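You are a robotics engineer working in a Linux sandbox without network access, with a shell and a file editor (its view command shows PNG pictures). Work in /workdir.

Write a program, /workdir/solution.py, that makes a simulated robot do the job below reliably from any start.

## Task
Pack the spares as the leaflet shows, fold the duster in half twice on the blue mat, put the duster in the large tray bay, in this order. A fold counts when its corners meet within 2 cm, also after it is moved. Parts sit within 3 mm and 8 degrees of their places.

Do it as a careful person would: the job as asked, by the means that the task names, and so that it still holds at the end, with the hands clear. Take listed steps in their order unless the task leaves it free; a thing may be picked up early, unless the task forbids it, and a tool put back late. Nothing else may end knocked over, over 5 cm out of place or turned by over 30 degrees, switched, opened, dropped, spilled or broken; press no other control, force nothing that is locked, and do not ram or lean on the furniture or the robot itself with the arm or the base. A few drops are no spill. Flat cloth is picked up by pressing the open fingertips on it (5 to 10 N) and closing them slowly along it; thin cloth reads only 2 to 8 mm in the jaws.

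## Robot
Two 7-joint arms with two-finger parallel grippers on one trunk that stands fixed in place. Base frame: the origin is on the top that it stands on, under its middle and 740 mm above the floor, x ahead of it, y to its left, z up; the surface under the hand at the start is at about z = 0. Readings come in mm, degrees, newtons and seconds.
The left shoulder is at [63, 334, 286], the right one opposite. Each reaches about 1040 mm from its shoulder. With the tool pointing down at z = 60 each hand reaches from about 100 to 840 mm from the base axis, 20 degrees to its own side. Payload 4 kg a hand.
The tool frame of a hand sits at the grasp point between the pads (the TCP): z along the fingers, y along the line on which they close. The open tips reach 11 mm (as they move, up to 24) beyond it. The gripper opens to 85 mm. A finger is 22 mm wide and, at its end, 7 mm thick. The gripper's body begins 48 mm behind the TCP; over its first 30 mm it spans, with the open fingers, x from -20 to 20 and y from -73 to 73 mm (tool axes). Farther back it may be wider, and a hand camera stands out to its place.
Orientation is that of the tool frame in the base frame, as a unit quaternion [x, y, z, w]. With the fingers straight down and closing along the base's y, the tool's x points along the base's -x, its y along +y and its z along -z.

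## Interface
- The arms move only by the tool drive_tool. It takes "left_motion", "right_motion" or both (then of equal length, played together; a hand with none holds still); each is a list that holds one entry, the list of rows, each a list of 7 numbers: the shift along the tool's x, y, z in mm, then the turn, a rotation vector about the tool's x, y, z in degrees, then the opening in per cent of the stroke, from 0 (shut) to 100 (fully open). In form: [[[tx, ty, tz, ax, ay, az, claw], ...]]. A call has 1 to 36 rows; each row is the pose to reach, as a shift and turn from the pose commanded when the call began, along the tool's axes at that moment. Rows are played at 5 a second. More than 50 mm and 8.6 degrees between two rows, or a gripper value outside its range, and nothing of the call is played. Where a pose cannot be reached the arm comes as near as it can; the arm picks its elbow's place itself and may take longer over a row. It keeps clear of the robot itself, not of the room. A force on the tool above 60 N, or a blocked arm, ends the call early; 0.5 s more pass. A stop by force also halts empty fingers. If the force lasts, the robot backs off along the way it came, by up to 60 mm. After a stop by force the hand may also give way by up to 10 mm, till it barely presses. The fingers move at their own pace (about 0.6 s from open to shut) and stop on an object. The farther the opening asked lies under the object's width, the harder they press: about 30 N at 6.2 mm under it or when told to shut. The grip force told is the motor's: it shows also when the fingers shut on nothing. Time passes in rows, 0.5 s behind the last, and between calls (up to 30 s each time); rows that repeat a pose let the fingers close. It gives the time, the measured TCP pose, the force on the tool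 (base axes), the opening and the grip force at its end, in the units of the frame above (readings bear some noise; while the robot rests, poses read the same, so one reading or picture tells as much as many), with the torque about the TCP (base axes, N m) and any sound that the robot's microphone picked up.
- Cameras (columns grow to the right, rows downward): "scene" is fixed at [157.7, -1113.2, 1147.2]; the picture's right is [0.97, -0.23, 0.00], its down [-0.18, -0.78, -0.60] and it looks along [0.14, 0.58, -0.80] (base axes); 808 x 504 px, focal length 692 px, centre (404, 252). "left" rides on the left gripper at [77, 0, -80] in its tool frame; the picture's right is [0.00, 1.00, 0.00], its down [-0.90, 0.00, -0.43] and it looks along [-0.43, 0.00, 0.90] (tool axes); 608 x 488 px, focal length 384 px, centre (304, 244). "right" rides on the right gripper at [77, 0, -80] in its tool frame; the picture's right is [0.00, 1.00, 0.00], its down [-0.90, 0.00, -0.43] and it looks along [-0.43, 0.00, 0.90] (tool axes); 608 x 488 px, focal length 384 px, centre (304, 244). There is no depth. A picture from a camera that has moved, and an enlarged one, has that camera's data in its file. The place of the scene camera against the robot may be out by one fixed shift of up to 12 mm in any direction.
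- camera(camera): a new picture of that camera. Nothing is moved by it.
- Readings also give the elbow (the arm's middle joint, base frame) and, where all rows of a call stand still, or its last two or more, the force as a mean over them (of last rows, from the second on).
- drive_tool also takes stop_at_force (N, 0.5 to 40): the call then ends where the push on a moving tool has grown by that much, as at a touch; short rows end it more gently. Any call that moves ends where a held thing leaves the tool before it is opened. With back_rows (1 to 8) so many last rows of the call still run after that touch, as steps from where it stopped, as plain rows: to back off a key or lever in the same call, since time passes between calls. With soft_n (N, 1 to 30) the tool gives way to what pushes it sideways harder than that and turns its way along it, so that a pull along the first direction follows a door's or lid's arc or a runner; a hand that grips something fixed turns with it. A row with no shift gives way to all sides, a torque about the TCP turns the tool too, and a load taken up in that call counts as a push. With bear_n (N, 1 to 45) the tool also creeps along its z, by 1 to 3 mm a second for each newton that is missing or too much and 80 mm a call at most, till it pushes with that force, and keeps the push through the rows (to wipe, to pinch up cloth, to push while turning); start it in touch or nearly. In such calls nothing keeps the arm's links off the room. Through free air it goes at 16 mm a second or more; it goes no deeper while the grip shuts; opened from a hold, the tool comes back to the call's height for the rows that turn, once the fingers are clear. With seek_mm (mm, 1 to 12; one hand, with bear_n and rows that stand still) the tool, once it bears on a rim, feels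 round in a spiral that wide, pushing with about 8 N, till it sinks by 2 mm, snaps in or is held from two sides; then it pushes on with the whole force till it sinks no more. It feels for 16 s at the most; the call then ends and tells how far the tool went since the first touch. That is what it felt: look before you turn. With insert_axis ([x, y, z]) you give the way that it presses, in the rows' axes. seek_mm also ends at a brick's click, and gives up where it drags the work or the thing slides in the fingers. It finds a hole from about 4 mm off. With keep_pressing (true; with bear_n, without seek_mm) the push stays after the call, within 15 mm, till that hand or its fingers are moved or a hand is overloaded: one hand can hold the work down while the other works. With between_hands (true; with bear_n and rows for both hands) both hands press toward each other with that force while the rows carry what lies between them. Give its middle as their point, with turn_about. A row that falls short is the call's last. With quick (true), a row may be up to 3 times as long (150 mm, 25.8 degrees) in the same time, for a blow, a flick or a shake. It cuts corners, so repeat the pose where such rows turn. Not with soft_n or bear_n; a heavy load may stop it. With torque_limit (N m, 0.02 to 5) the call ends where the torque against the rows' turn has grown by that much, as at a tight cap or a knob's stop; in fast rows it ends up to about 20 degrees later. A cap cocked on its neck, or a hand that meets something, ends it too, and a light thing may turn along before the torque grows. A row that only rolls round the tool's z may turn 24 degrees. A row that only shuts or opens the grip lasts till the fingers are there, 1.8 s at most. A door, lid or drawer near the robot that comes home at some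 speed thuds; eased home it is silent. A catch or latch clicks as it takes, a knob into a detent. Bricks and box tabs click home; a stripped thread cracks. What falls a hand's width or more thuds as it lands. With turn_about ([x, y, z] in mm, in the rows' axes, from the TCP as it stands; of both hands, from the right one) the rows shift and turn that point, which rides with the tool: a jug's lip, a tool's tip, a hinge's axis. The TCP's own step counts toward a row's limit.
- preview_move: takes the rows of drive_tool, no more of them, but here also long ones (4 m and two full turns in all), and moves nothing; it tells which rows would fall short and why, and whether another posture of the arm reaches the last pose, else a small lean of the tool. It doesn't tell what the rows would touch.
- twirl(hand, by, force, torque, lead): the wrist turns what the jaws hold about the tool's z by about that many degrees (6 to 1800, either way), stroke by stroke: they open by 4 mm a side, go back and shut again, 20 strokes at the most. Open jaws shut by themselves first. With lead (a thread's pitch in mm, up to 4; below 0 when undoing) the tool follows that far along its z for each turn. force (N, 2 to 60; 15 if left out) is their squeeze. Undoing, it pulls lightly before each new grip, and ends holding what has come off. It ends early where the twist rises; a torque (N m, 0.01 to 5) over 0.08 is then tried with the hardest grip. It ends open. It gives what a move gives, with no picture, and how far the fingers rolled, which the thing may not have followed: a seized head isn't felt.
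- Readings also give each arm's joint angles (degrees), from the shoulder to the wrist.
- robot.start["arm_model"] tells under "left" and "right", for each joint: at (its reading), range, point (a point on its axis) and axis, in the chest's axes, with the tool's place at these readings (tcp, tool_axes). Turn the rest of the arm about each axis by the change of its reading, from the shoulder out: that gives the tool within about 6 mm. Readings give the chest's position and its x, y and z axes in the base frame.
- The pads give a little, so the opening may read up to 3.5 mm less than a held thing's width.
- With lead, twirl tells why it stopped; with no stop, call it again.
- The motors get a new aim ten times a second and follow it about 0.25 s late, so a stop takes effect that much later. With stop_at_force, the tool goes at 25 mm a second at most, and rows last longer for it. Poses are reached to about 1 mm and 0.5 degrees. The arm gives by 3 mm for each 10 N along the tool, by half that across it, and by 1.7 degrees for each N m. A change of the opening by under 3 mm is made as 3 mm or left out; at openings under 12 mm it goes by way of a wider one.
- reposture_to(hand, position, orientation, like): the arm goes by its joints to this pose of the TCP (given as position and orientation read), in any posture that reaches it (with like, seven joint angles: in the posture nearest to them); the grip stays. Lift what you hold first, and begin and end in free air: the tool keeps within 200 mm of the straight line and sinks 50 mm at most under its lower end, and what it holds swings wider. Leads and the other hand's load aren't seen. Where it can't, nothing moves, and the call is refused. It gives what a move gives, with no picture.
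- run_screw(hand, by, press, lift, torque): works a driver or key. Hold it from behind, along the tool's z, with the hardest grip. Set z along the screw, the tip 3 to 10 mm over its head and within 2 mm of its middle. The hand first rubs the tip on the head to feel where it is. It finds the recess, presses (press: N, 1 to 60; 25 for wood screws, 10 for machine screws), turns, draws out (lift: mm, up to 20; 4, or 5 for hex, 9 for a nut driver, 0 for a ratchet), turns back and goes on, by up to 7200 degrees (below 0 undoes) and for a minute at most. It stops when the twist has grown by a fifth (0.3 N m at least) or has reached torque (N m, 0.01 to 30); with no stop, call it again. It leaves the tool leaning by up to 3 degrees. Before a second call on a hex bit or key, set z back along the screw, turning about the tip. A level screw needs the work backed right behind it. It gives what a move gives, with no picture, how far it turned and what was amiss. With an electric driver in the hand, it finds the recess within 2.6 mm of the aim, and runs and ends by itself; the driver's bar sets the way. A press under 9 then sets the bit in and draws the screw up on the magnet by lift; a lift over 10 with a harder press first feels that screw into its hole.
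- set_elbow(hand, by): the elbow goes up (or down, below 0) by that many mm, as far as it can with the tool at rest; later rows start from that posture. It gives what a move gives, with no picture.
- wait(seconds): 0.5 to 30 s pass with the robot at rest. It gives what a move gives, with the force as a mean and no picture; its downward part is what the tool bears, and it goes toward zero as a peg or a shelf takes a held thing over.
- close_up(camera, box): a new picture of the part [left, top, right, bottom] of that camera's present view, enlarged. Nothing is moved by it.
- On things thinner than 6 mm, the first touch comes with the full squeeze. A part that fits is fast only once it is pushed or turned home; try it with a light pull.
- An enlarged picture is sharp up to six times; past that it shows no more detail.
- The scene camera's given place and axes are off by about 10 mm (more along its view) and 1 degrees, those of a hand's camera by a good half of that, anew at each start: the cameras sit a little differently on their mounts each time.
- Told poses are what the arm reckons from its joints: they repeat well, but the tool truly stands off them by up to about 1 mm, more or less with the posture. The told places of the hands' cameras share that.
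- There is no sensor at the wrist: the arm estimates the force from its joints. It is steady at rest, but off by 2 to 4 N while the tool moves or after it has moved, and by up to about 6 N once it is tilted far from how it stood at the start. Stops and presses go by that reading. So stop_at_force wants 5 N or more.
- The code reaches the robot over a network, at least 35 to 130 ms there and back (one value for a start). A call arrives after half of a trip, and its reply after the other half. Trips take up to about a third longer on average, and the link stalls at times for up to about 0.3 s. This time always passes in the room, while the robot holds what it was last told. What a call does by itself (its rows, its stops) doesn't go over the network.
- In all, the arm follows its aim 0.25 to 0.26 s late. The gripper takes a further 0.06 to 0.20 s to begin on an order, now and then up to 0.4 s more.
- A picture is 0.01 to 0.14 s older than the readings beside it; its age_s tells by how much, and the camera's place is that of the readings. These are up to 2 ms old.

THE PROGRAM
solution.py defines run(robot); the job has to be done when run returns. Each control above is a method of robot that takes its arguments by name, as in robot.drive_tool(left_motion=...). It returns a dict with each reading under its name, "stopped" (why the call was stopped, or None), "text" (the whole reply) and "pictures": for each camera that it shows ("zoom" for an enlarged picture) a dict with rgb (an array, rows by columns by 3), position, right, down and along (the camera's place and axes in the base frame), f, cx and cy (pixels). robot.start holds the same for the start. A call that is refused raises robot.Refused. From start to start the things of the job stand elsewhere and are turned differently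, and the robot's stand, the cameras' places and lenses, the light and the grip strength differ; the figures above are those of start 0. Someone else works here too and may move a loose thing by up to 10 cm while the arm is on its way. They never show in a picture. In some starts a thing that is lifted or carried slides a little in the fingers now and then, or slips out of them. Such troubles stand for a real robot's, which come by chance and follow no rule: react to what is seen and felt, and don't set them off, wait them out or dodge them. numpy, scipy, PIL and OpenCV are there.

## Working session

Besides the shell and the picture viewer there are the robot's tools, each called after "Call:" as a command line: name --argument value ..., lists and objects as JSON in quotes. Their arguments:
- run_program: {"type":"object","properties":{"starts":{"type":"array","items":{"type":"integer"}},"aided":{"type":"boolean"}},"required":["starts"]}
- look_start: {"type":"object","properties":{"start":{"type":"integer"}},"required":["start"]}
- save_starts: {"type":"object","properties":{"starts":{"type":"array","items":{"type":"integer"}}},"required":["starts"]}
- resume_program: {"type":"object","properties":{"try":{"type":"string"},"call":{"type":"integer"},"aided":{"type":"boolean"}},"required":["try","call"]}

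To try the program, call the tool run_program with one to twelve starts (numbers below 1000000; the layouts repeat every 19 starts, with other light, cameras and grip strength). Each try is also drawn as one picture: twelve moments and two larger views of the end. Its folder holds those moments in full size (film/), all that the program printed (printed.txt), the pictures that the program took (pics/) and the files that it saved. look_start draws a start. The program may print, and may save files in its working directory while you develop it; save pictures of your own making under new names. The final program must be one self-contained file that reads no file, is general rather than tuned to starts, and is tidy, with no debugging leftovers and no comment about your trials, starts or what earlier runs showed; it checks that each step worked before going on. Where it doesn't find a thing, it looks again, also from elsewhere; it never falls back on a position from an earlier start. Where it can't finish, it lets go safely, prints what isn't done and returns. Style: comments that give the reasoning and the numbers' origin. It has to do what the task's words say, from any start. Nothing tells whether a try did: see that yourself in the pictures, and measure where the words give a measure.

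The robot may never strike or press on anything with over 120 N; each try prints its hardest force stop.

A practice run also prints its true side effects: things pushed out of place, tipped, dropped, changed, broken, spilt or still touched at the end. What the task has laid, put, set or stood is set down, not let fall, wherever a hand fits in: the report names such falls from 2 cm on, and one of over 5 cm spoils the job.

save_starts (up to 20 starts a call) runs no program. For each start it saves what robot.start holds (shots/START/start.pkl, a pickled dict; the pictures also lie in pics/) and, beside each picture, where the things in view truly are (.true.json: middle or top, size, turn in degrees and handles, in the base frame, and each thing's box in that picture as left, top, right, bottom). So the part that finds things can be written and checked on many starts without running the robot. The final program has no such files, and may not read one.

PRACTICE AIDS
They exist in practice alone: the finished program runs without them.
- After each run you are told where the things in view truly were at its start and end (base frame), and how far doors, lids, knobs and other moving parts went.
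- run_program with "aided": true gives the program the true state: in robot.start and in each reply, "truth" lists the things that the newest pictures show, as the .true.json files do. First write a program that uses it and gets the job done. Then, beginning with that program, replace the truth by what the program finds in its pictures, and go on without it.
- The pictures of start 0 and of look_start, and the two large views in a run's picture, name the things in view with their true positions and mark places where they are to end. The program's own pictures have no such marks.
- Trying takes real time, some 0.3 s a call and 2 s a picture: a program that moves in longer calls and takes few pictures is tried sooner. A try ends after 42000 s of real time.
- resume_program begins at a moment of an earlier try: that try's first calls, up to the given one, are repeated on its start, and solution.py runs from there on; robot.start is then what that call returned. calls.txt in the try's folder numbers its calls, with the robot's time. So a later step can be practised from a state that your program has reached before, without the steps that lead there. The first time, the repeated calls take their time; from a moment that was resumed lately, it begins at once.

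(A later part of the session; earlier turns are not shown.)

```bash
cd /workdir && cat dev/st.py; cat dev/f.sh; cat dev/dv.py
```

```text
"""dev: statistics harness for whole cloth runs (truth at each snap, corners listed top layer first)"""
import sys; sys.path.insert(0,'/workdir/dev')
from ex import *
ORD=[None]; B=[None]; SV0=[]; SIDES=['turned']
def corners(r=None):
    t=cl.TRUTH[0] if r is None else next((t for t in r.get('truth',[]) if t['name']=='duster'),None)
    return np.array(t['own_corners']) if t and 'own_corners' in t else None
def text(C):
    if C is None: return ''
    b=B[0]; C=C if ORD[0] is None else C[ORD[0]]
    return show(np.c_[b.mat.local(C),C[:,2]])
def snap(name,s):
    b=B[0]
    if isinstance(s,View):
        C=corners(); name=name.strip()
        if C is not None and ORD[0] is not None and name in('tip','corner') and cl.spread_of(C)<60:
            keep(s.plan(s.rgb,Frame(C.mean(0),b.mat.yaw+90),10,64,.4)[40:280,:320],f'{dv.start_no()}:{dv.CALLS[0]} {name} {cl.spread_of(C):.0f}')
        elif name=='raised': keep(s.rgb,f'{dv.start_no()}:{dv.CALLS[0]} {name}')
        return text(C)
    if name.strip() in('measure','APART','FLAT','lower'): return text(corners())
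    if name.strip() in SIDES:
        if not SV0: SV0.append(View(b.robot.camera(camera='scene')['pictures']['scene']))
        h='left' if name.strip() in('turned','taken') else 'right'
        x,y=SV0[0].project(at_height(b.arms.measured(h).place-40*b.mat.u,20)); r=b.robot.close_up(camera='scene',box=[int(x-80),int(y-60),int(x+80),int(y+60)])
        keep(r['pictures']['zoom']['rgb'],f'{dv.start_no()}:{dv.CALLS[0]} '+name); return text(corners(r))
    return text(corners(b.robot.camera(camera='scene'))) if cl.TRUTH[0] else ''
_fold_once=Folder.fold_once
def fold_once(s,quad,*a):
    C=corners()
    if C is not None: ORD[0]=[int(np.linalg.norm(C-quad[k],axis=1).argmin()) for k in(3,0,1,2)]
    dv.log(' FLAT',round(s.arms.now['time_s']),text(C)); pickle.dump(ORD[0],open('ord.pkl','wb'))
    return _fold_once(s,quad,*a)
import pickle
Folder.fold_once=fold_once
def attach(b,run=None):
    B[0]=b; dv.SNAP[0]=snap; dv.QUIET=True
    if run: ORD[0]=pickle.load(open(f'/workdir/runs/{run}/ord.pkl','rb')); pickle.dump(ORD[0],open('ord.pkl','wb'))
def whole(robot,pack=True,**p):
    """the real program, with logging"""
    main.P.update(p); init=main.Bench.__init__
    def hook(s,r): init(s,r); attach(s)
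    main.Bench.__init__=hook
    if pack: return main.run(robot)
    b=Bench(robot); b.get_bearings()
    try: main.fold_and_stow(b,None); print('done')
    except Trouble as t: print(t)


def once(robot,**p):
    """cloth only; fold 1 is repeated once if need be, and whatever comes of fold 2 is stowed"""
    main.P.update(p); main.ROUNDS=9; b=Bench(robot); attach(b); b.get_bearings(); F=Folder(b); turned=[]
    _m=F.fold_twice
    def m(*a): r=_m(*a); r and turned.append(1); return r
    F.fold_twice=m
    try:
        for k in range(2):
            d=F.fold()
            if turned: break
            dv.log(' REDO',round(b.arms.now['time_s']))
        else: return
        ok=F.stow(); dv.log(' STOWED',ok)
        if ok: F.touch_up()
    except Trouble as t: print(t)
_measure=Folder.measure
def measure(s,hand,place,height,length):
    o,q=_measure(s,hand,place,height,length)
    if length>200 and o.area: keep(o.view.plan(o.view.rgb,Frame(place,s.mat.yaw+90),8,160,1)[40:280],f'{dv.start_no()}:{dv.CALLS[0]} half')
    if hand=='right' and o.area: keep(o.view.rgb[:330,84:524],f'{dv.start_no()}:{dv.CALLS[0]} bay')
    return o,q
Folder.measure=measure
#!/bin/bash
# fold part of the logs
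for d in /workdir/runs/$1; do echo == $(basename $d) $(tail -2 $d/printed.txt | cut -c1-200); awk '/FLAT/{on=1} /REDO/{print; on=0} on' $d/log.txt | grep -Ev " truth|pinched| held|${2:-zzzz}" | sed 's/  */ /g' | cut -c1-${3:-140}; done
import sys,os,pickle,re; sys.path.insert(0,'/workdir/dev')
import numpy as np, importlib, main
importlib.reload(main)
np.set_printoptions(precision=1,suppress=True,linewidth=170)
def fmt(w):
    if isinstance(w,(float,np.floating)): return f'{w:.2f}'.rstrip('0').rstrip('.')
    return str(w)
LOG=[]; BENCH=[]
SNAP=[None]
def log(*w,show=False,snap=0,once=0):
    if snap and SNAP[0]: w=(*w,SNAP[0](w[0],snap))
    s=' '.join(map(fmt,w))
    if once and LOG and LOG[-1]==s: return
    LOG.append(s)
    with open('log.txt','a') as f: f.write(f'[{CALLS[0]}] '+s+'\n')
    if (show and not QUIET) or VERBOSE: print(s)
    if BENCH and BENCH[0].tray is not None:
        b=BENCH[0]; pickle.dump(dict(mount=b.mount,white=b.white,tray=(b.tray.centre,b.tray.yaw),mat=b.mat and (b.mat.centre,b.mat.yaw)),open('bench.pkl','wb'))
VERBOSE=False; QUIET=False; CALLS=[0]
main.log=log
_init=main.Bench.__init__
class Counted:
    def __init__(s,r): s._r=r
    def __getattr__(s,k):
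        a=getattr(s._r,k)
        if not callable(a) or k=='Refused': return a
        def f(*x,**y):
            CALLS[0]+=1; r=a(*x,**y)
            if 'left_joint angles' in r:
                with open('joints.txt','a') as fj: fj.write(f"{CALLS[0]} "+' | '.join(' '.join(f'{x:.0f}' for x in (*r[h+'_position'],))+' : '+' '.join(f'{x:.0f}' for x in r[h+'_joint angles']) for h in main.HANDS)+'\n')
            if k=='drive_tool':
                st=r['stopped']; note=[]
                if st and 'as was asked' not in st: note.append(st[:150])
                for h in main.HANDS:
                    F=np.array(r[h+'_contact_force'])
                    if np.linalg.norm(F)>12: note.append(f'{h} F {F}')
                    if r[h+'_elbow'][2]<260: note.append(f"{h} elbow {r[h+'_elbow']}")
                note+=[f'{q}: {str(r[q])[:100]}' for q in r if not q.startswith(('stops so far','left_','right_','chest','time_s','text','truth','pictures','stopped','left joints allow','right joints allow'))]
                if note: log('  !!',*note)
            return r
        return f
def init(s,robot): _init(s,Counted(robot)); BENCH[:]=[s]
main.Bench.__init__=init
def start_no(): return int(re.search(r'start(\d+)',os.getcwd()).group(1))
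def restore(robot,run,call=0):
    """Bench with the calibration of an earlier try, for resume_program"""
    b=main.Bench(robot); d=pickle.load(open(f'/workdir/runs/{run}/bench.pkl','rb')); CALLS[0]=call
    b.mount,b.white,b.tray=d['mount'],d['white'],main.Frame(*d['tray']); b.mat=d['mat'] and main.Frame(*d['mat'])
    return b
_play=main.Arms.play
def play(s,rows,**o):
    ok=_play(s,rows,**o)
    if not ok and not s.now['stopped']: log('  !! short',*[(h[0],(s.measured(h).place-r[-1].place).round().tolist()) for h,r in rows.items()])
    return ok
main.Arms.play=play
```

```bash
cd /workdir && bash dev/f.sh '186_*' 'smoothed|rolled' 190 | head -170
```

```text
== 186_start28 the duster could not be spread flat
== 186_start29 raise Refused(got["refused"]) Refused: row 2 steps farther than a row can; nothing moved
[182] FLAT 432 159,-69,5 161,187,5 -108,191,7 -103,-74,23 |373
[195] lower [160.6 167.9] [-114.5 178.1] [9.7 9.8] 161,153,17 134,97,53 -121,88,53 -100,179,4 |292
[199] laid 161,165,11 153,176,10 -103,176,25 -100,179,4 |265
[200] !! left F [-11.9 8.9 -0.2] right F [10.3 -8.7 2.7] left hand out of reach, approached as far as the arm can: row 5 (row 5: the arm would meet the other arm; short by 4.0 mm and 1.0 deg
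[200] !! short ('l', [-65.0, 61.0, -2.0])
[201] corner 0 [160.6 167.9] [110.8 121.7] [145.7 171.9] 161,165,11 153,176,10 -103,176,25 -100,179,4 |265
[207] drawn 48 161,160,16 151,181,4 -105,175,25 -100,179,4 |266
[209] corner 1 [-114.5 178.1] [-112.9 147.4] [-97.9 179.9] 161,160,16 151,181,4 -105,175,25 -100,179,4 |266
[214] drawn 30.62 161,160,15 151,181,4 -104,175,25 -100,179,4 |266
[236] measure [274. 113.7 272.9 130.1] [ 5.6 4.3 2.3 10. ] 8.92 True 162,163,12 153,180,4 -103,172,20 -100,179,4 |265
[238] corner 0 [163.7 173.2] [160.7 129.3] [151.3 177.5] 162,163,12 153,180,4 -103,172,20 -100,179,4 |265
[240] corner 1 [-110.3 175.9] [-63.5 126.7] [-108.4 172.4] 162,163,12 153,180,4 -103,172,20 -100,179,4 |265
[240] HALF 38.57 72.37
[240] REDO 539
== 186_start30
[160] FLAT 359 167,-60,4 159,198,1 -102,211,15 -107,-55,4 |382
[173] lower [160.5 162.1] [-162. 125.] [3.5 5. ] 163,155,14 144,68,52 -123,90,79 -113,157,16 |300
[174] !! right F [ 1. 4. 13.9]
[177] laid 163,155,13 145,132,6 -113,188,6 -113,164,7 |278
[177] REDO 405
[384] FLAT 896 162,-60,9 158,213,1 -110,215,1 -111,-52,4 |387
[397] lower [150.4 173.8] [-121.2 174.3] [1.9 9.2] 152,171,7 144,75,51 -125,80,56 -120,154,20 |295
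[401] laid 152,172,8 128,160,7 -122,142,6 -121,157,18 |276
[408] patted 153,171,9 127,166,10 -123,145,6 -121,158,18 |277
[410] corner 0 [150.4 173.8] [138.4 161.9] [153.8 171.3] 153,171,9 127,166,10 -123,145,6 -121,158,18 |277
[415] drawn 11.94 152,172,7 128,172,14 -123,145,6 -121,158,18 |276
[417] corner 1 [-121.2 174.3] [-120.5 158.2] [-121.8 156.3] 152,172,7 128,172,14 -123,145,6 -121,158,18 |276
[422] drawn 16.13 153,172,7 127,173,13 -123,148,6 -121,162,16 |278
[444] measure [269.7 138.7 266.9 133.9] [ 4.3 10.5 11.5 1.4] 9.96 True 149,168,7 135,143,12 -124,127,8 -119,148,17 |276
[446] corner 0 [149.7 171.3] [137.7 136.2] [149.2 168.8] 149,168,7 135,143,12 -124,127,8 -119,148,17 |276
[448] corner 1 [-119.7 160.9] [-122. 127.4] [-118.1 151.9] 149,168,7 135,143,12 -124,127,8 -119,148,17 |276
[448] HALF 39.62 46.87
[448] REDO 1023
== 186_start31
[92] FLAT 212 162,-65,9 143,203,11 -125,185,17 -107,-76,4 |381
[105] lower [139.3 180.3] [-103.8 179.2] [1.9 2.1] 137,184,4 140,95,56 -99,107,73 -99,150,4 |258
[109] laid 137,184,4 125,219,6 -97,172,130 -97,157,4 |266
[110] !! left F [-31.3 16.8 0.4] right F [ 31.5 -19.3 1.7] left hand out of reach, approached as far as the arm can: row 6 (row 6: the arm would meet the other arm; short by 17.0 mm and 4.0 
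[110] !! short ('l', [-67.0, 51.0, -2.0])
[111] corner 0 [139.3 180.3] [107.8 218.1] [138.4 164.8] 137,184,4 126,218,6 -102,182,47 -97,157,4 |243
[112] !! short ('l', [18.0, -7.0, 12.0])
[113] corner 1 [-103.8 179.2] [-122.7 138.2] [-103.3 187.7] 137,184,4 126,218,6 -102,182,47 -97,157,4 |243
[119] drawn 40.94 138,184,4 127,218,7 -89,183,43 -97,157,4 |236
[141] measure [251.9 124.2 260.6 158.7] [11.7 2. 11.7 3.3] 11.08 True 137,183,4 131,211,6 -98,185,44 -97,157,4 |239
[143] corner 0 [136.8 222.3] [132.3 212.4] [133.2 211. ] 137,183,4 131,211,6 -98,185,44 -97,157,4 |239
[145] corner 1 [-112.9 189.4] [-63.2 143.2] [-123.3 158. ] 137,183,4 131,211,6 -98,185,44 -97,157,4 |239
[145] HALF 32.85 54.22
[145] REDO 308
[222] FLAT 485 143,-33,12 136,233,12 -118,226,30 -128,-26,4 |370
[233] REDO 510
== 186_start32
[125] FLAT 278 152,-61,17 158,208,3 -111,211,1 -120,-57,4 |384
[138] lower [140.3 179.1] [-126.2 181. ] [10.1 1.6] 129,175,4 150,77,55 -122,78,53 -125,171,19 |292
[139] !! right F [ 5.4 1.2 21. ]
[140] !! stopped in row 2 (right hand): the force on the tool passed its limit at 86 N (the readings are from after the stop); the commanded pose is now the me
[142] laid 138,176,5 126,149,10 -120,165,6 -126,173,18 |265
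[143] !! left F [-14.1 9.4 -1.3] right F [15. -8.1 1.6] left hand out of reach, approached as far as the arm can: row 6 (row 6: the arm would meet the other arm; short by 26.0 mm and 6.0 deg
[143] !! short ('l', [-69.0, 49.0, -1.0])
[144] corner 0 [140.3 179.1] [129.8 135.1] [137.2 172.1] 138,176,5 126,149,10 -120,165,6 -126,173,18 |265
[150] drawn 44.03 142,177,4 128,169,12 -120,165,6 -126,173,18 |268
[152] corner 1 [-126.2 181. ] [-125. 162.1] [-125.3 169. ] 142,177,4 128,169,12 -120,165,6 -126,173,18 |268
[157] drawn 18.85 142,177,4 128,169,13 -119,167,6 -126,174,17 |268
[179] measure [265.7 140.9 267.2 121.2] [ 2.6 11.6 0.8 2.9] 8.54 True 142,176,4 136,126,7 -109,160,6 -121,166,18 |264
[181] corner 0 [142.3 172.1] [142.8 132.4] [141.7 173.6] 142,176,4 136,126,7 -109,160,6 -121,166,18 |264
[183] corner 1 [-123.4 176.4] [-119.5 156.3] [-118.1 163.6] 142,176,4 136,126,7 -109,160,6 -121,166,18 |264
[183] HALF 46.73 25.53
[183] REDO 386
[324] FLAT 720 170,-80,4 160,194,4 -104,187,4 -105,-69,4 |382
[338] lower [147.8 175.1] [-125.7 176.8] [4.3 2.1] 146,174,9 143,84,50 -122,78,49 -124,168,19 |287
[339] !! right F [ 3.5 6.5 19. ]
[340] !! stopped in row 3 (right hand): the force on the tool passed its limit at 91 N (the readings are from after the stop); the commanded pose is now the me
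[342] laid 146,174,9 145,131,6 -121,159,6 -125,168,18 |273
[343] !! left F [-14.7 10. -2.1] right F [14.9 -8.2 1.7] left hand out of reach, approached as far as the arm can: row 6 (row 6: the arm would meet the other arm; short by 29.0 mm and 6.0 de
[343] !! short ('l', [-72.0, 51.0, -2.0])
[344] corner 0 [147.8 175.1] [134.2 135.2] [146.3 171.6] 146,174,9 145,131,6 -121,159,6 -125,168,18 |273
[350] drawn 40.01 146,174,9 141,162,14 -121,157,6 -125,167,19 |271
[352] corner 1 [-125.7 176.8] [-120.2 155.2] [-123.8 163.3] 146,174,9 141,162,14 -121,157,6 -125,167,19 |271
[357] drawn 21.5 146,174,9 143,158,14 -114,172,9 -126,176,11 |272
[379] measure [273.4 117.9 276.9 118.5] [3.3 2.6 1.2 5.4] 4.63 True 146,174,9 147,148,12 -110,172,10 -125,176,13 |274
[381] corner 0 [148.9 172.6] [146. 141.8] [144.9 171.5] 146,174,9 147,148,12 -110,172,10 -125,176,13 |274
[383] corner 1 [-124.6 175.5] [-118.1 145. ] [-123.6 172.5] 146,174,9 147,148,12 -110,172,10 -125,176,13 |274
[383] HALF 33.43 32.65
[384] no take
[386] measure [273.1 117.7 277.1 119.2] [2.9 1.6 0.6 6.3] 4.76 True 146,174,9 147,148,12 -110,172,10 -125,176,13 |274
[388] corner 0 [148.4 172.4] [146.4 143.8] [144.4 171.9] 146,174,9 147,148,12 -110,172,10 -125,176,13 |274
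[390] corner 1 [-124.6 175.3] [-117.2 147. ] [-124.1 172.3] 146,174,9 147,148,12 -110,172,10 -125,176,13 |274
[390] HALF 31.42 31
[391] no take
[393] measure [273.9 118.1 276.5 118.5] [3. 2.3 1. 5.3] 4.4 True 146,174,9 147,148,12 -110,172,10 -125,176,13 |274
[395] corner 0 [148.6 173.1] [146.4 143.4] [145.1 172. ] 146,174,9 147,148,12 -110,172,10 -125,176,13 |274
[397] corner 1 [-125.3 175.5] [-118.2 144.9] [-123.3 172.5] 146,174,9 147,148,12 -110,172,10 -125,176,13 |274
[397] HALF 31.77 32.72
[398] no take
[398] REDO 852
== 186_start33 the duster could not be spread flat
[218] FLAT 525 152,-78,4 175,176,4 -94,192,4 -113,-76,10 |383
[230] lower [147.9 174.4] [-122.9 180.5] [6.8 0.8] 150,161,21 147,100,71 -111,91,51 -120,176,11 |284
[234] laid 152,167,14 150,167,18 -110,184,8 -119,179,5 |271
[241] patted 152,168,13 151,175,19 -108,185,9 -119,179,5 |272
[243] corner 0 [147.9 174.4] [143.1 174.4] [146.9 172.9] 152,168,13 151,175,19 -108,185,9 -119,179,5 |272
[245] corner 1 [-122.9 180.5] [-111.3 182.4] [-121.5 177.5] 152,168,13 151,175,19 -108,185,9 -119,179,5 |272
[267] measure [271.7 132.3 261. 134.9] [1.9 0.9 2.8 4.1] 4.53 True 152,168,13 152,174,20 -108,184,10 -120,178,6 |273
[269] corner 0 [151.1 178.4] [142.8 173.6] [147.2 171.1] 152,168,13 152,174,20 -108,184,10 -120,178,6 |273
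[271] corner 1 [-120.6 178.4] [-111.9 180.8] [-121.6 177.9] 152,168,13 152,174,20 -108,184,10 -120,178,6 |273
[271] HALF 5.26 11.02
[272] no take
[274] measure [272.1 132.6 260.7 135. ] [2.2 1. 2.3 4.3] 3.69 True 152,168,13 152,174,20 -108,184,10 -120,178,6 |273
[276] corner 0 [151.3 178.5] [144. 173.3] [147.4 171.2] 152,168,13 152,174,20 -108,184,10 -120,178,6 |273
[278] corner 1 [-120.8 178.6] [-112.2 180.9] [-121.3 177.6] 152,168,13 152,174,20 -108,184,10 -120,178,6 |273
[278] HALF 4.11 10.75
[279] no take
[281] measure [271.9 131.8 260.4 135.8] [2.9 0.3 2.5 4.4] 4.92 True 152,168,13 152,174,20 -108,184,10 -120,178,6 |273
[283] corner 0 [151.3 179.2] [143.7 173.6] [147.5 171.3] 152,168,13 152,174,20 -108,184,10 -120,178,6 |273
[285] corner 1 [-120.6 178. ] [-111.9 180.4] [-121.1 177.5] 152,168,13 152,174,20 -108,184,10 -120,178,6 |273
[285] HALF 4.33 11
[286] no take
[286] REDO 659
== 186_start34
[132] FLAT 314 165,-59,15 156,209,1 -114,189,4 -103,-83,9 |391
[145] lower [138.2 182.2] [-135.2 185.1] [2.3 3.3] 137,185,4 143,81,52 -129,81,52 -136,181,5 |300
[149] laid 138,186,4 135,177,6 -139,187,5 -136,180,4 |276
[150] !! left F [-35.5 20.8 0.7] right F [ 33.3 -21.2 -1. ] left hand out of reach, approached as far as the arm can: row 6 (row 6: the arm would meet the other arm; short by 18.0 mm and 4.0
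[150] !! short ('l', [-75.0, 64.0, -3.0])
[151] corner 0 [138.2 182.2] [ 89.7 134.7] [123.3 187.9] 138,186,4 135,177,6 -139,187,5 -136,180,4 |276
[154] !! short ('l', [18.0, -13.0, -4.0])
[157] drawn 48 138,186,4 134,180,7 -139,186,5 -136,180,4 |277
[159] corner 1 [-135.2 185.1] [-87.7 136.6] [-138.7 187.6] 138,186,4 134,180,7 -139,186,5 -136,180,4 |277
[164] drawn 48 138,186,4 137,180,7 -133,185,4 -136,180,4 |274
[186] measure [277.9 119.4 274.5 118.4] [4.2 7.4 4.4 6.6] 5.95 True 138,186,4 139,179,6 -131,183,7 -136,180,4 |276
[188] corner 0 [141. 186.9] [108.3 139. ] [137. 187.4] 138,186,4 139,179,6 -131,183,7 -136,180,4 |276
[190] corner 1 [-136.9 188.3] [-130.8 184. ] [-137.3 181.3] 138,186,4 139,179,6 -131,183,7 -136,180,4 |276
[190] HALF 52.53 4.49
[190] REDO 423
[356] FLAT 823 172,-52,8 172,211,14 -101,216,10 -101,-51,4 |382
[366] REDO 851
== 186_start35
[85] FLAT 185 159,-85,9 155,185,13 -115,189,14 -112,-70,4 |388
[97] lower [150.9 177.3] [-123.7 178.4] [1.3 0.9] 153,176,4 148,87,50 -120,96,58 -122,174,17 |290
[101] laid 153,176,4 148,180,14 -123,181,11 -122,179,8 |277
[102] !! left F [-31. 20.6 -1.2] right F [ 29.1 -20.5 3. ] left hand out of reach, approached as far as the arm can: row 5 (row 5: the arm would meet the other arm; short by 8.0 mm and 2.0 d
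[102] !! short ('l', [-81.0, 66.0, -3.0])
[103] corner 0 [150.9 177.3] [102.8 129.5] [139. 178.8] 153,176,4 148,180,14 -123,181,11 -122,179,8 |277
[106] !! short ('l', [12.0, -3.0, -8.0])
[109] drawn 48 153,176,4 148,181,13 -124,180,10 -122,179,8 |277
[111] corner 1 [-123.7 178.4] [-126.8 152.1] [-124.2 177.9] 153,176,4 148,181,13 -124,180,10 -122,179,8 |277
[116] drawn 26.31 153,176,4 148,181,13 -122,176,10 -122,179,9 |276
[138] measure [277.6 114.7 275.1 123.6] [3.1 0.3 3.8 4.1] 3.97 True 153,176,4 150,182,12 -122,172,10 -122,178,11 |275
[140] corner 0 [152.9 180.5] [105. 132.4] [147.4 180. ] 153,176,4 150,182,12 -122,172,10 -122,178,11 |275
[142] corner 1 [-124.6 175.8] [-76.1 128.3] [-122.6 176.3] 153,176,4 150,182,12 -122,172,10 -122,178,11 |275
[142] HALF 64.22 69.08
[142] REDO 286
[357] FLAT 818 156,-73,4 159,198,4 -101,206,13 -114,-56,12 |379
[370] lower [157.6 182.6] [-115.7 182.3] [5.2 6.7] 155,180,10 154,88,55 -106,90,57 -111,180,4 |285
[374] laid 156,182,7 162,179,5 -99,170,24 -113,180,4 |274
[375] !! left F [-33.9 21.7 0.3] right F [ 34.6 -22.6 0.6] left hand out of reach, approached as far as the arm can: row 6 (row 6: the arm would meet the other arm; short by 26.0 mm and 6.0 
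[375] !! short ('l', [-81.0, 68.0, -3.0])
[376] corner 0 [157.6 182.6] [160.8 153.2] [146.6 179.6] 156,182,7 162,179,5 -99,170,24 -113,180,4 |274
[379] !! short ('l', [19.0, -13.0, -5.0])
[382] drawn 29.36 156,182,5 160,179,4 -99,170,24 -113,180,4 |273
[384] corner 1 [-115.7 182.3] [-115.5 154.6] [-113.2 178.8] 156,182,5 160,179,4 -99,170,24 -113,180,4 |273
[389] drawn 27.68 156,182,5 161,180,4 -97,172,25 -113,180,4 |274
[411] measure [276.4 116.2 274. 122.9] [4.9 4.1 3.1 4.7] 4.76 True 156,182,5 161,181,4 -98,174,24 -113,180,4 |274
[413] corner 0 [160.9 181.6] [158.1 146.7] [159.4 179.1] 156,182,5 161,181,4 -98,174,24 -113,180,4 |274
[415] corner 1 [-115.5 180.3] [-67.6 132.2] [-113.5 179.3] 156,182,5 161,181,4 -98,174,24 -113,180,4 |274
[415] HALF 35.86 69.42
[415] REDO 925
== 186_start36
[118] FLAT 268 162,-70,12 138,189,4 -115,189,15 -102,-80,18 |379
```

```bash
cd /workdir && bash dev/f.sh '186_*' 'smoothed|rolled|corner|!! short|drawn|HALF' 170 | awk '/start36/{on=1} on' | head -60; ls runs/186_start32 runs/186_start32/film | head -40; sed -n 136,143p runs/186_start32/calls.txt | cut -c1-900; sed -n '/^13[6-9] /p;/^14[0-2] /p' runs/186_start32/joints.txt
```

```text
== 186_start36
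[118] FLAT 268 162,-70,12 138,189,4 -115,189,15 -102,-80,18 |379
[131] lower [144.7 180.4] [-124.3 176.9] [10.9 16.3] 129,157,4 135,99,68 -107,92,75 -96,153,4 |255
[132] !! right F [-0.3 6.5 15.7]
[135] laid 133,160,4 140,154,10 -118,160,23 -96,155,5 |258
[142] patted 133,160,4 140,150,7 -118,160,20 -96,155,4 |259
[178] measure [265.3 140.1 269.5 151. ] [23.2 20.1 1. 5.1] 16.8 True 135,160,4 138,144,6 -114,167,22 -97,154,4 |253
[183] no take
[185] measure [264.5 139.4 270. 152.2] [23.7 19. 0.7 5.7] 16.7 True 135,160,4 138,144,6 -114,167,22 -97,154,4 |253
[190] no take
[192] measure [264.9 139.4 270.1 151.7] [23.1 19.2 0.9 5.5] 16.45 True 135,160,4 138,144,6 -114,167,22 -97,154,4 |253
[197] no take
[197] REDO 418
[369] FLAT 827 143,-42,13 163,218,1 -86,227,1 -132,-29,4 |385
[379] REDO 855
== 186_start38
[85] FLAT 178 153,-86,7 158,190,4 -114,188,21 -118,-69,4 |383
[98] lower [143.9 174.2] [-132.9 166.5] [1.7 3. ] 141,177,4 149,75,49 -125,87,72 -135,155,15 |297
[102] laid 141,177,4 138,174,6 -135,151,10 -134,159,12 |277
[103] !! left F [-29.7 16.5 2.7] right F [ 31.2 -16.7 1. ] left hand out of reach, approached as far as the arm can: row 5 (row 5: the arm would meet the other arm; short
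[139] measure [277.5 144.1 271. 108.5] [0.9 4.8 5.6 1.3] 4.35 True 141,177,4 133,170,6 -137,153,11 -135,158,10 |278
[139] REDO 276
[315] FLAT 661 155,-69,4 159,202,7 -107,205,11 -119,-69,5 |388
[328] lower [133.1 178.1] [-154.4 165. ] [8.4 8.2] 125,172,16 144,85,52 -118,105,74 -147,152,14 |301
[329] !! right F [-0.5 3.7 11.8]
[332] laid 124,172,16 122,147,7 -145,168,19 -146,157,7 |271
[333] !! left F [-34.9 19.3 4. ] right F [ 33.6 -18.7 -2.7] left hand out of reach, approached as far as the arm can: row 6 (row 6: the arm would meet the other arm; shor
[364] measure [240. 145.6 286.3 107.6] [ 4.4 12. 4.4 22.7] 23.54 True 124,172,17 121,145,6 -142,149,18 -143,141,7 |269
[364] REDO 749
== 186_start41
[150] FLAT 330 164,-51,4 164,224,1 -109,226,1 -108,-48,4 |389
[160] REDO 358
[163] FLAT 362 166,-39,4 165,224,1 -106,237,6 -106,-34,4 |388
[172] REDO 389
== 186_start43
[177] FLAT 396 157,-65,23 169,194,15 -98,189,10 -102,-63,4 |373
[190] lower [143.2 176.6] [-127.7 182.3] [5.4 2.1] 139,177,4 149,88,73 -104,98,63 -128,173,17 |295
[194] laid 141,173,4 145,166,15 -126,172,20 -128,177,15 |273
[195] !! left F [-15.8 14.2 -1.6] right F [ 17.1 -14.5 0.2] left hand out of reach, approached as far as the arm can: row 6 (row 6: the arm would meet the other arm; shor
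[231] measure [273.1 136.7 269. 122.2] [9.7 3. 3. 2. ] 6.23 True 141,173,4 140,171,15 -125,173,16 -128,178,13 |270
[236] no take
[238] measure [273.6 137.4 269. 121.9] [9.6 3.6 2.6 2.2] 6.24 True 141,173,4 140,171,15 -125,173,16 -128,178,13 |270
[243] no take
[245] measure [273.6 136.4 268.8 122.7] [9.4 3.1 2.2 2.5] 6.25 True 141,173,4 140,171,15 -125,173,16 -128,178,13 |270
[250] no take
[250] REDO 521
[427] FLAT 927 154,-52,17 147,214,16 -106,207,17 -114,-63,4 |380
[440] lower [157.7 164.7] [-109.2 181.3] [9.1 1.4] 159,157,4 138,96,56 -111,98,68 -106,171,23 |284
[444] laid 161,159,4 155,158,20 -106,161,24 -107,176,20 |269
[445] !! left F [-15.6 12. -4. ] right F [ 14.7 -12.4 1.9] left hand out of reach, approached as far as the arm can: row 6 (row 6: the arm would meet the other arm; short
[476] measure [275. 135.6 267.3 128.3] [6.8 4.4 2.4 0.2] 5.87 True 161,159,4 159,158,21 -102,172,21 -108,178,17 |270
[481] no take
[483] measure [276.1 135.8 267.1 128.6] [7.3 4.9 2.3 0.2] 6.01 True 161,159,4 159,158,21 -102,172,21 -108,178,17 |270
[488] no take
[490] measure [276. 135.9 267. 128.1] [7. 4.6 2.5 0.6] 6.04 True 161,159,4 159,158,21 -102,172,21 -108,178,17 |270
[495] no take
[495] REDO 1050
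runs/186_start32:
bench.pkl
calls.txt
film
film.png
joints.txt
log.txt
looks.pkl
ord.pkl
pics
printed.txt
shots.png
solution.py
tiles.png

runs/186_start32/film:
00_0s.png
01_54s.png
02_96s.png
03_163s.png
04_244s.png
05_322s.png
06_421s.png
07_555s.png
08_691s.png
09_762s.png
10_797s.png
11_852s.png
136 314.3 s drive_tool
137 314.4 s camera
138 314.7 s camera
139 318.5 s drive_tool
140 319.5 s drive_tool
141 321.7 s drive_tool
142 321.8 s camera
143 323.6 s drive_tool
136 113 -50 101 : 72 28 -13 115 10 38 -46 | 258 -196 101 : 24 14 -11 140 6 25 -86
139 137 -15 30 : 71 35 -8 124 14 22 -46 | 289 -163 36 : 32 30 -4 138 13 11 -94
140 137 -14 30 : 71 35 -8 124 14 22 -46 | 285 -165 30 : 33 31 -5 138 13 11 -94
141 137 -14 130 : 67 22 -14 119 8 40 -41 | 285 -165 130 : 26 14 -12 131 5 35 -87
```

```bash
cd /workdir && cat dev/src/c_move.py dev/src/f_outline.py
```

```text
# --------------------------------------------------------------------------- motion

def tip_length(gap):
    """How far the fingertips stand beyond the TCP: the linkage draws them back as the jaws open."""
    return float(np.interp(gap, (0, 20, 45, 60, STROKE), (24, 24, 21.5, 18, 11)))


class Pose:
    """A TCP pose. At yaw 0 the jaws close along the base's y, and the camera is always on the side
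    yaw + 180. `lean` is a level vector: where the fingers point, and by how many degrees off plumb.
    The wrists can turn from yaw -30 to 300, so yaws are never wrapped."""

    def __init__(self, place, yaw, lean=np.zeros(3), gap=None):
        self.place, self.yaw, self.lean, self.gap = np.array(place, float), yaw, np.array(lean, float), gap

    @property
    def turn(self):
        tip = Rotation.from_rotvec(np.cross(self.lean, UP), degrees=True)
        return tip * Rotation.from_euler("z", self.yaw, degrees=True) * Rotation.from_quat([0, 1, 0, 0])

    def but(self, **changes):
        return Pose(**{**vars(self), **changes})

    def shifted(self, d):
        return self.but(place=self.place + d)

    def toward(self, other, t):
        mix = [a + t * (b - a) for a, b in zip((self.place, self.yaw, self.lean), (other.place, other.yaw, other.lean))]
        return Pose(*mix, other.gap)

    def eased(self, hand, way=None):
        """Near its own foot the arm can't hold the tool plumb, as the elbow folds only so far. Lean the
        fingers toward `way` (by default toward the foot) until the wrist is far enough out."""
        way = unit(at_height(SHOULDER[hand] - self.place, 0)) if way is None else way
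        for extra in np.arange(0, 45, 0.5):
            pose = self.but(lean=self.lean + extra * way)
            if np.linalg.norm(pose.place - pose.turn.apply(WRIST * UP) - SHOULDER[hand]) >= FOLDED_ARM:
                break
        return pose

    @staticmethod
    def of_tips(tips, yaw, lean, gap):
        """The pose that has the middle between the fingertips at `tips`."""
        pose = Pose(tips, yaw, lean, gap)
        return pose.shifted(-pose.turn.apply(tip_length(gap) * UP))

    @staticmethod
    def looking(target, distance, yaw, slant=0.0, gap=0.0):
        """The pose whose camera looks at `target`, `slant` degrees off straight down."""
        pose = Pose(target, yaw, (CAMERA_TILT - slant) * heading(yaw + 180), gap)
        axis = np.array([-np.sin(np.radians(CAMERA_TILT)), 0, np.cos(np.radians(CAMERA_TILT))])
        return pose.shifted(-pose.turn.apply(distance * axis + CAMERA_AT))


class Arms:
    """Absolute moves on top of drive_tool, whose rows count from the pose last commanded."""

    def __init__(self, robot):
        self.robot, self.now = robot, robot.start
        self.aim, self.unsure = {}, set()
        for hand in HANDS:
            self.aim[hand] = self.measured(hand, 0.0).but(gap=min(self.width(hand), STROKE))

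    def measured(self, hand, near=None):
        turn = Rotation.from_quat(self.now[hand + "_orientation"])
        axis = turn.apply(UP)
        lean = unit(at_height(axis, 0)) * np.degrees(np.arccos(np.clip(-axis[2], -1, 1)))
        yaw = bearing((Rotation.from_rotvec(np.cross(UP, lean), degrees=True) * turn).apply([-1, 0, 0]))
        near = self.aim[hand].yaw if near is None else near
        gap = self.aim[hand].gap if hand in self.aim else None
        return Pose(self.now[hand + "_position"], near + wrap(yaw - near), lean, gap)

    def width(self, hand):
        return self.now[hand + "_gripper_width"]

    def force(self, hand):
        return np.array(self.now[hand + "_contact_force"], float)

    def motions(self, rows):
        """{hand: [Pose, ...]} as the robot takes it: along the tool's axes, from the pose last commanded."""
        motions = {}
        for hand, poses in rows.items():
            back = self.aim[hand].turn.inv()
            motions[hand + "_motion"] = [[
                [*back.apply(p.place - self.aim[hand].place).tolist(),
                 *(back * p.turn).as_rotvec(degrees=True).tolist(),
                 float(np.clip((p.gap or 0) / STROKE * 100, 0, 100))] for p in poses]]
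        return motions

    def can(self, rows):
        """Whether the arms could pass through {hand: [Pose, ...]}, by the robot's own reckoning."""
        # A row turns the shorter way round, so the way there is split in two.
        rows = {hand: [self.aim[hand].toward(poses[0], 0.5), *poses] for hand, poses in rows.items()}
        return "fall short" not in self.robot.preview_move(**self.motions(rows))["text"]

    def play(self, rows, **options):
        """Drive through {hand: [Pose, ...]}. True if every row was played and reached."""
        for first in range(0, len(next(iter(rows.values()))), 36):
            chunk = {hand: poses[first:first + 36] for hand, poses in rows.items()}
            self.now = self.robot.drive_tool(**self.motions(chunk), **options)
            done = not self.now["stopped"]
            for hand, poses in chunk.items():
                self.aim[hand] = poses[-1]
                there = self.measured(hand)
                off = np.linalg.norm(there.place - poses[-1].place)
                twist = np.degrees((there.turn.inv() * poses[-1].turn).magnitude())
                loaded = np.linalg.norm(self.force(hand)) > 5
                # After a stop or a press the robot's aim is only roughly known, and a loaded arm gives:
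                # take the reading for it, and once more when the hand is next in free air.
                if self.now["stopped"] or "bear_n" in options or off > 8 or twist > 3:
                    self.aim[hand] = there
                    self.unsure.add(hand)
                    done = done and ("bear_n" in options or (off < 15 and twist < 5))
                elif not loaded and (hand in self.unsure or off > 2.5 or twist > 1):
                    self.aim[hand] = there
                    self.unsure.discard(hand)
            if not done:
                return False
        return True

    def go(self, step=45.0, ease=None, **ways):
        """Straight lines through the waypoints given as left= and right=, `step` mm a row. Other
        keywords go to drive_tool. A waypoint without a gap keeps the jaws as they are."""
        options = {k: ways.pop(k) for k in list(ways) if k not in HANDS}
        ways = {hand: way if isinstance(way, list) else [way] for hand, way in ways.items()}
        rows = {hand: [self.aim[hand]] for hand in ways}
        for goals in zip(*ways.values()):
            legs = {}
            for hand, goal in zip(ways, goals):
                start = rows[hand][-1]
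                legs[hand] = start, goal.but(gap=start.gap if goal.gap is None else goal.gap).eased(hand, ease)
            # A row may turn by 8.6 degrees; 6.5 leaves room for the easing on the way.
            count = int(np.ceil(max(max(np.linalg.norm(a.place - b.place) / step,
                                        (abs(a.yaw - b.yaw) + np.linalg.norm(a.lean - b.lean)) / 6.5, 0.1)
                                    for a, b in legs.values())))
            while True:
                new = {hand: [a] + [a.toward(b, k / count).eased(hand, ease) for k in range(1, count + 1)]
                       for hand, (a, b) in legs.items()}
                jerk = max((p.turn.inv() * q.turn).magnitude() for r in new.values() for p, q in zip(r, r[1:]))
                if np.degrees(jerk) < 8.3 or count > 100:
                    break
                count += 1 + count // 4
            for hand in ways:
                rows[hand] += new[hand][1:]
        return self.play({hand: r[1:] for hand, r in rows.items()}, **options)

    def reposture(self, hand, pose, joints):
        """Go there by the joints, into the posture nearest to these angles, if the robot finds a way."""
        try:
            self.now = self.robot.reposture_to(hand=hand, position=pose.place.tolist(),
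                                               orientation=pose.turn.as_quat().tolist(), like=joints)
        except self.robot.Refused:
            return
        self.aim[hand] = self.measured(hand, pose.yaw)

    def settle(self, hand, pose):
        """Go there and take out what the joints' friction leaves over, about a millimetre."""
        self.go(30.0, **{hand: pose})
        for _ in range(2):
            there = self.measured(hand)
            if np.linalg.norm((there.place - pose.place)[:2]) < 0.4:
                break
            self.aim[hand] = there
            self.go(**{hand: pose})

    def jaws(self, steps=1, **gaps):
        self.play({hand: [self.aim[hand].but(gap=self.aim[hand].gap + (gap - self.aim[hand].gap) * k / steps)
                          for k in range(1, steps + 1)] for hand, gap in gaps.items()})

    def lift(self, z, *hands, step=30.0):
        """Straight up to that height, for those of the hands that are lower."""
        ways = {h: self.aim[h].but(place=at_height(self.aim[h].place, z)) for h in hands if self.aim[h].place[2] < z}
        return self.go(step, **ways) if ways else True

    def touch(self, hand, depth, force=5.0):
        """Sink by `depth` at most, until something is felt. True if it was."""
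        self.go(3.0, stop_at_force=force, **{hand: self.aim[hand].shifted(-depth * UP)})
        return "force" in (self.now["stopped"] or "")


# --------------------------------------------------------------------------- the duster's shape

class Corner:
    """A tip of the silhouette: where it is, the ways its two edges run, the angle between them, and
    how like a square corner of one flat layer it is (0 to 1). A place on a hem may stand in for the
    corner that lies `short` mm farther on."""

    def __init__(self, place, edges, angle, clean, short=0.0):
        self.place, self.edges, self.angle, self.clean, self.short = place, edges, angle, clean, short


class Outline:
    """The duster's silhouette on the level z: `points` in the base frame, anticlockwise, a millimetre apart."""
    HALF = 400

    def __init__(self, view, z):
        self.view, self.frame = view, Frame(view.place, 0)
        cover = np.uint8(self.plan(view.colour("orange"), z) > 0.5)
        blobs = cv2.findContours(cv2.morphologyEx(cover, cv2.MORPH_OPEN, np.ones((3, 3), np.uint8)),
                                 cv2.RETR_EXTERNAL, cv2.CHAIN_APPROX_NONE)[0]
        blob = max(blobs, key=cv2.contourArea, default=None)
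        self.area = 0.0 if blob is None else cv2.contourArea(blob)
        if self.area < 3500:   # the oil dropper has its colour too, but even a tight wad is larger
            self.area = 0.0
            return
        self.mask = cv2.drawContours(np.zeros_like(cover), [blob], 0, 1, -1) > 0
        ring = blob[:, 0, ::-1] - float(self.HALF)
        ring = ring if cv2.contourArea(np.float32(ring), oriented=True) > 0 else ring[::-1]
        ring = ndimage.gaussian_filter1d(ring, 1.2, axis=0, mode="wrap")
        run = np.r_[0, np.cumsum(np.linalg.norm(np.diff(ring, axis=0), axis=1))]
        self.points = self.frame(*(np.interp(np.arange(run[-1]), run, x) for x in ring.T), z)
        self.middle = self.frame(*(np.argwhere(self.mask).mean(axis=0) - self.HALF), z)
        x, y = view.project(self.points).T
        # Shut fingers reach up to row 310 in the middle of the picture, their knuckles to row 420.
        self.whole = bool(np.all((abs(x - 304) < 298) & (y > 5) & (y < np.clip(250 + abs(x - 304), 304, 410))))
        # Where the cloth slopes, its nap shines pale; the edge of a layer casts a shadow.
        depth, light = (cv2.GaussianBlur(self.plan(image, z), (0, 0), 1.5) for image in (view.rg - view.bg, view.light))
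        self.flat = self.mask & (depth > np.percentile(depth[self.mask], 85) - 0.22) & (np.hypot(*np.gradient(light)) < 0.02)

    def plan(self, image, z):
        return self.view.plan(image, self.frame, z, self.HALF, 1.0)

    def likeness(self, place, inward, angle, radius):
        """How well the cloth round `place` agrees with a flat wedge of that angle: overlap over union."""
        u, v = np.mgrid[-radius:radius + 1, -radius:radius + 1]
        near = np.hypot(u, v) < radius
        wedge = near & (abs(wrap(bearing((u, v)) - inward)) < angle / 2)
        a, b = np.round(self.frame.local(place)).astype(int) + self.HALF
        mask, flat = (np.pad(m, radius)[a:a + len(u), b:b + len(u)] for m in (self.mask, self.flat))
        return (flat & wedge).sum() / (mask & near | wedge).sum()

    def corners(self):
        ahead, back = (np.roll(self.points, k, axis=0) - self.points for k in (-26, 26))
        angles = (bearing(back.T) - bearing(ahead.T)) % 360
        found = []
        for i in np.flatnonzero((angles == ndimage.minimum_filter1d(angles, 41, mode="wrap")) & (angles < 135)):
            ring = np.roll(self.points, -i, axis=0)
            found.append(Corner(ring[0], [unit(ring[40 * k] - ring[6 * k]) for k in (1, -1)], angles[i],
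                                self.likeness(ring[0], bearing(ahead[i]) + angles[i] / 2, 90, 50)))
        return found

    def pairs(self):
        """Places that two hands might take: any two tips, or a clean corner and a place far along its hem.
        The corner at that hem's end is often doubled over, and only falls open if it is left free."""
        corners = self.corners()
        pairs = [(a, b) for a in corners for b in corners if a is not b]
        for corner in (c for c in corners if c.clean > 0.6):
            ring = np.roll(self.points, -np.linalg.norm(self.points - corner.place, axis=1).argmin(), axis=0)
            for k in (1, -1):
                end, held = ring[240 * k % len(ring)], ring[220 * k % len(ring)]
                if np.linalg.norm(end - corner.place) > 232 and self.straight(corner.place, end):
                    back = unit(ring[190 * k] - end)
                    stand_in = Corner(end, [back], 180, self.likeness(held, bearing(back) - 90 * k, 180, 32), DUSTER - 240)
                    pairs += [(corner, stand_in), (stand_in, corner)]
        return pairs

    def farthest(self, way):
        return self.points[np.argmax(self.points @ way)]

    def straight(self, a, b):
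        """Whether the silhouette runs straight from a to b."""
        along = a + np.linspace(0.1, 0.9, 17)[:, None] * (b - a)
        return np.linalg.norm(along[:, None] - self.points, axis=2).min(axis=1).max() < 12

    def edge(self, near, inward):
        """The place by `near` where a finger that comes along `inward` meets the silhouette."""
        way = Frame(near, bearing(inward))
        x, y = way.local(self.points).T
        met = x[(abs(y) < 11) & (abs(x) < 45)]
        return way(np.median(met) if len(met) else 0.0, 0, near[2])

    def corner_by(self, guess, *outward):
        """Where the two hems meet that face these ways near `guess`, and how far the cloth falls short of that place."""
        x, y = ((self.points - guess) @ way for way in outward)
        tip = np.argmax(x + y - 1000 * (np.hypot(x, y) > 80))
        x, y = x - x[tip], y - y[tip]
        hems = [np.median(np.r_[a[(abs(b + 45) < 20) & (abs(a) < 30)], 0]) for a, b in ((x, y), (y, x))]
        return self.points[tip] + np.dot(hems, outward), np.hypot(x - hems[0], y - hems[1]).min()

    def quad(self, yaw):
        """Corners of the four straight lines that fit it best, anticlockwise from the one nearest to yaw + 45."""
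        centre, _, turn = cv2.minAreaRect(np.float32(self.points[:, :2]))
        lines = []
        for k in range(4):
            side = Frame(centre, yaw + wrap(turn - yaw, 90) + 90 * k)
            x, y = side.local(self.points).T
            on = self.points[(x > 0.5 * x.max()) & (abs(y) < 0.75 * abs(y).max()), :2]
            dx, dy, x0, y0 = cv2.fitLine(np.float32(on), cv2.DIST_L1, 0, 0.01, 0.001).ravel()
            lines.append((dy, -dx, dx * y0 - dy * x0))
        meets = np.cross(lines, np.roll(lines, -1, axis=0))
        return np.c_[meets[:, :2] / meets[:, 2:], np.full(4, self.points[0, 2])]

    def misfit(self, quad):
        """How far each corner of the quad is from the silhouette, and the silhouette at worst from its sides."""
        sides = np.float32(quad[:, :2])
        return (np.linalg.norm(quad[:, None] - self.points, axis=2).min(axis=1),
                max(abs(cv2.pointPolygonTest(sides, (float(x), float(y)), True)) for x, y, _ in self.points[::3]))


def layers_at(view, frame):
    """Of a stack that fills the quarter u, v < 0 of `frame`: the corner of its top layer, and the corner
    that shows farthest from it, each as (u, v). The edge of a layer shows on the next one as a thin dark line."""
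    half, step = 70, 0.5
    blobs, _ = ndimage.label(view.plan(view.colour("orange"), frame, frame.centre[2] + 7, half, step) > 0.5)
    cover = np.uint8(blobs == np.bincount(blobs.ravel(), blobs.ravel() > 0).argmax())   # not the amber spares beside it
    inner = np.float32(cv2.erode(cover, np.ones((7, 7), np.uint8)))
    light = view.plan(view.light + view.rg / 2, frame, frame.centre[2] + 7, half, step) * inner
    wide, fine = (cv2.GaussianBlur(light, (0, 0), s) / (cv2.GaussianBlur(inner, (0, 0), s) + 1e-6) for s in (5, 1))
    # Averaged along either hem, the line has no gaps where the layers touch, and the grain is down to 0.005.
    lines = np.max([ndimage.gaussian_filter((wide - fine) * inner, blur) for blur in ((9, 0), (0, 9))], axis=0)
    marks, _ = ndimage.label(lines > 0.019, np.ones((3, 3)))
    spans = np.array([0] + [np.hypot(a.stop - a.start, b.stop - b.start) * step for a, b in ndimage.find_objects(marks)])
    free = (cover > 0) & (spans[marks] < 18)
    # Rays from well inside end where the top layer does.
    ways, reach = np.array([heading(a)[:2] for a in np.arange(0, 91)]), np.arange(0, 100, step)
    cells = (-48 + ways[:, None] * reach[:, None] + half) / step
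    ends = ndimage.median_filter(reach[ndimage.map_coordinates(free, cells.T, order=0).argmin(axis=0)], 5)
    rim = -48 + ways * ends[:, None]
    cloth = np.argwhere(cover) * step - half
    top, tips = rim[rim.sum(axis=1).argmax()], cloth[(cloth @ [[1, 1, 0.4], [0.4, 1, 1]]).argmax(axis=0)]
    return top, tips[np.linalg.norm(tips - top, axis=1).argmax()]


def lengths(quad):
    """Of a quad's sides: far, left, near, right."""
    return np.linalg.norm(quad - np.roll(quad, -1, axis=0), axis=1)


def outward(quad, k):
    """The way that halves a quad's corner."""
    return unit(unit(quad[k] - quad[k ^ 1]) + unit(quad[k] - quad[3 - k]))
```

```bash
cd /workdir && ls runs/186_start32/pics | sed -n '/^1[34]/p' | head -30; cat dev/mont.py; cat dev/replay.py; grep -n "truth" runs/186_start32/log.txt | head -2 | cut -c1-300; cat runs/186_start32/printed.txt | cut -c1-400
```

```text
132_scene.json
132_scene.png
134_left.json
134_left.png
import sys,glob,os
from PIL import Image,ImageDraw
# usage: mont.py out cols scale files...
out,cols,sc=sys.argv[1],int(sys.argv[2]),float(sys.argv[3]); fs=sys.argv[4:]
ims=[Image.open(f).convert('RGB') for f in fs]
w=int(max(i.size[0] for i in ims)*sc);h=int(max(i.size[1] for i in ims)*sc)
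M=Image.new('RGB',(w*cols,h*((len(ims)+cols-1)//cols)))
for j,(i,f) in enumerate(zip(ims,fs)):
    i=i.resize((int(i.size[0]*sc),int(i.size[1]*sc)),Image.LANCZOS); ImageDraw.Draw(i).text((3,3),os.path.basename(f)[:-4],fill=(255,255,0))
    M.paste(i,((j%cols)*w,(j//cols)*h))
M.save(out)
import sys,glob,json,os,re,pickle; sys.path.insert(0,'/workdir/dev')
import numpy as np, cv2, main
from main import *
from PIL import Image
np.set_printoptions(precision=1,suppress=True,linewidth=170)
def pic(f):
    d=json.load(open(f[:-4]+'.json')); d=d.get('camera',d) if isinstance(d.get('camera'),dict) else d
    d['rgb']=np.array(Image.open(f).convert('RGB')); return d
class Run:
    def __init__(s,name):
        s.dir='/workdir/runs/'+name; s.files=sorted(glob.glob(s.dir+'/pics/*.png'),key=lambda f:int(os.path.basename(f).split('_')[0]))
        s.files=[f for f in s.files if '/000_' not in f]
        b=s.b=Bench.__new__(Bench); b.mount={h:np.zeros(6) for h in HANDS}; b.white={h:np.ones(3) for h in HANDS}
        if os.path.exists(s.dir+'/bench.pkl'):
            d=pickle.load(open(s.dir+'/bench.pkl','rb')); b.mount,b.white=d['mount'],d['white']; b.tray=Frame(*d['tray']); b.mat=d.get('mat') and Frame(*d['mat'])
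        else:
            it=iter(s.files); b.look=lambda hand,pose=None: View(pic(next(it)),b.mount[hand],b.white[hand]); b.park=lambda h:None
            b.get_bearings()
        s.nums=[int(l.split()[0]) for l in open(s.dir+'/calls.txt') if 'camera' in l or 'close_up' in l][-len(s.files):]
    def view(s,n):
        f=s.files[s.nums.index(n)]; h='left' if 'left' in f[-9:] else 'right'
        return View(pic(f),s.b.mount[h],s.b.white[h])
def sheet(ims,cols,out='/workdir/tmp/m.png',size=None):
    ims=[np.clip(i,0,255).astype(np.uint8) for i in ims]; ims=[np.dstack([i]*3) if i.ndim==2 else i for i in ims]
    size=size or ims[0].shape[1::-1]; ims=[cv2.resize(i,size,interpolation=cv2.INTER_AREA) for i in ims]
    while len(ims)%cols: ims.append(0*ims[0])
    Image.fromarray(np.vstack([np.hstack(ims[i:i+cols]) for i in range(0,len(ims),cols)])).save(out)
3:[30]  truth -40,-61,16 37,-17,5 51,-2,18 -16,104,4 |167 0.24
7:[41]  truth -100,90,5 51,79,4 -19,116,4 -172,134,6 |230 0.31
```

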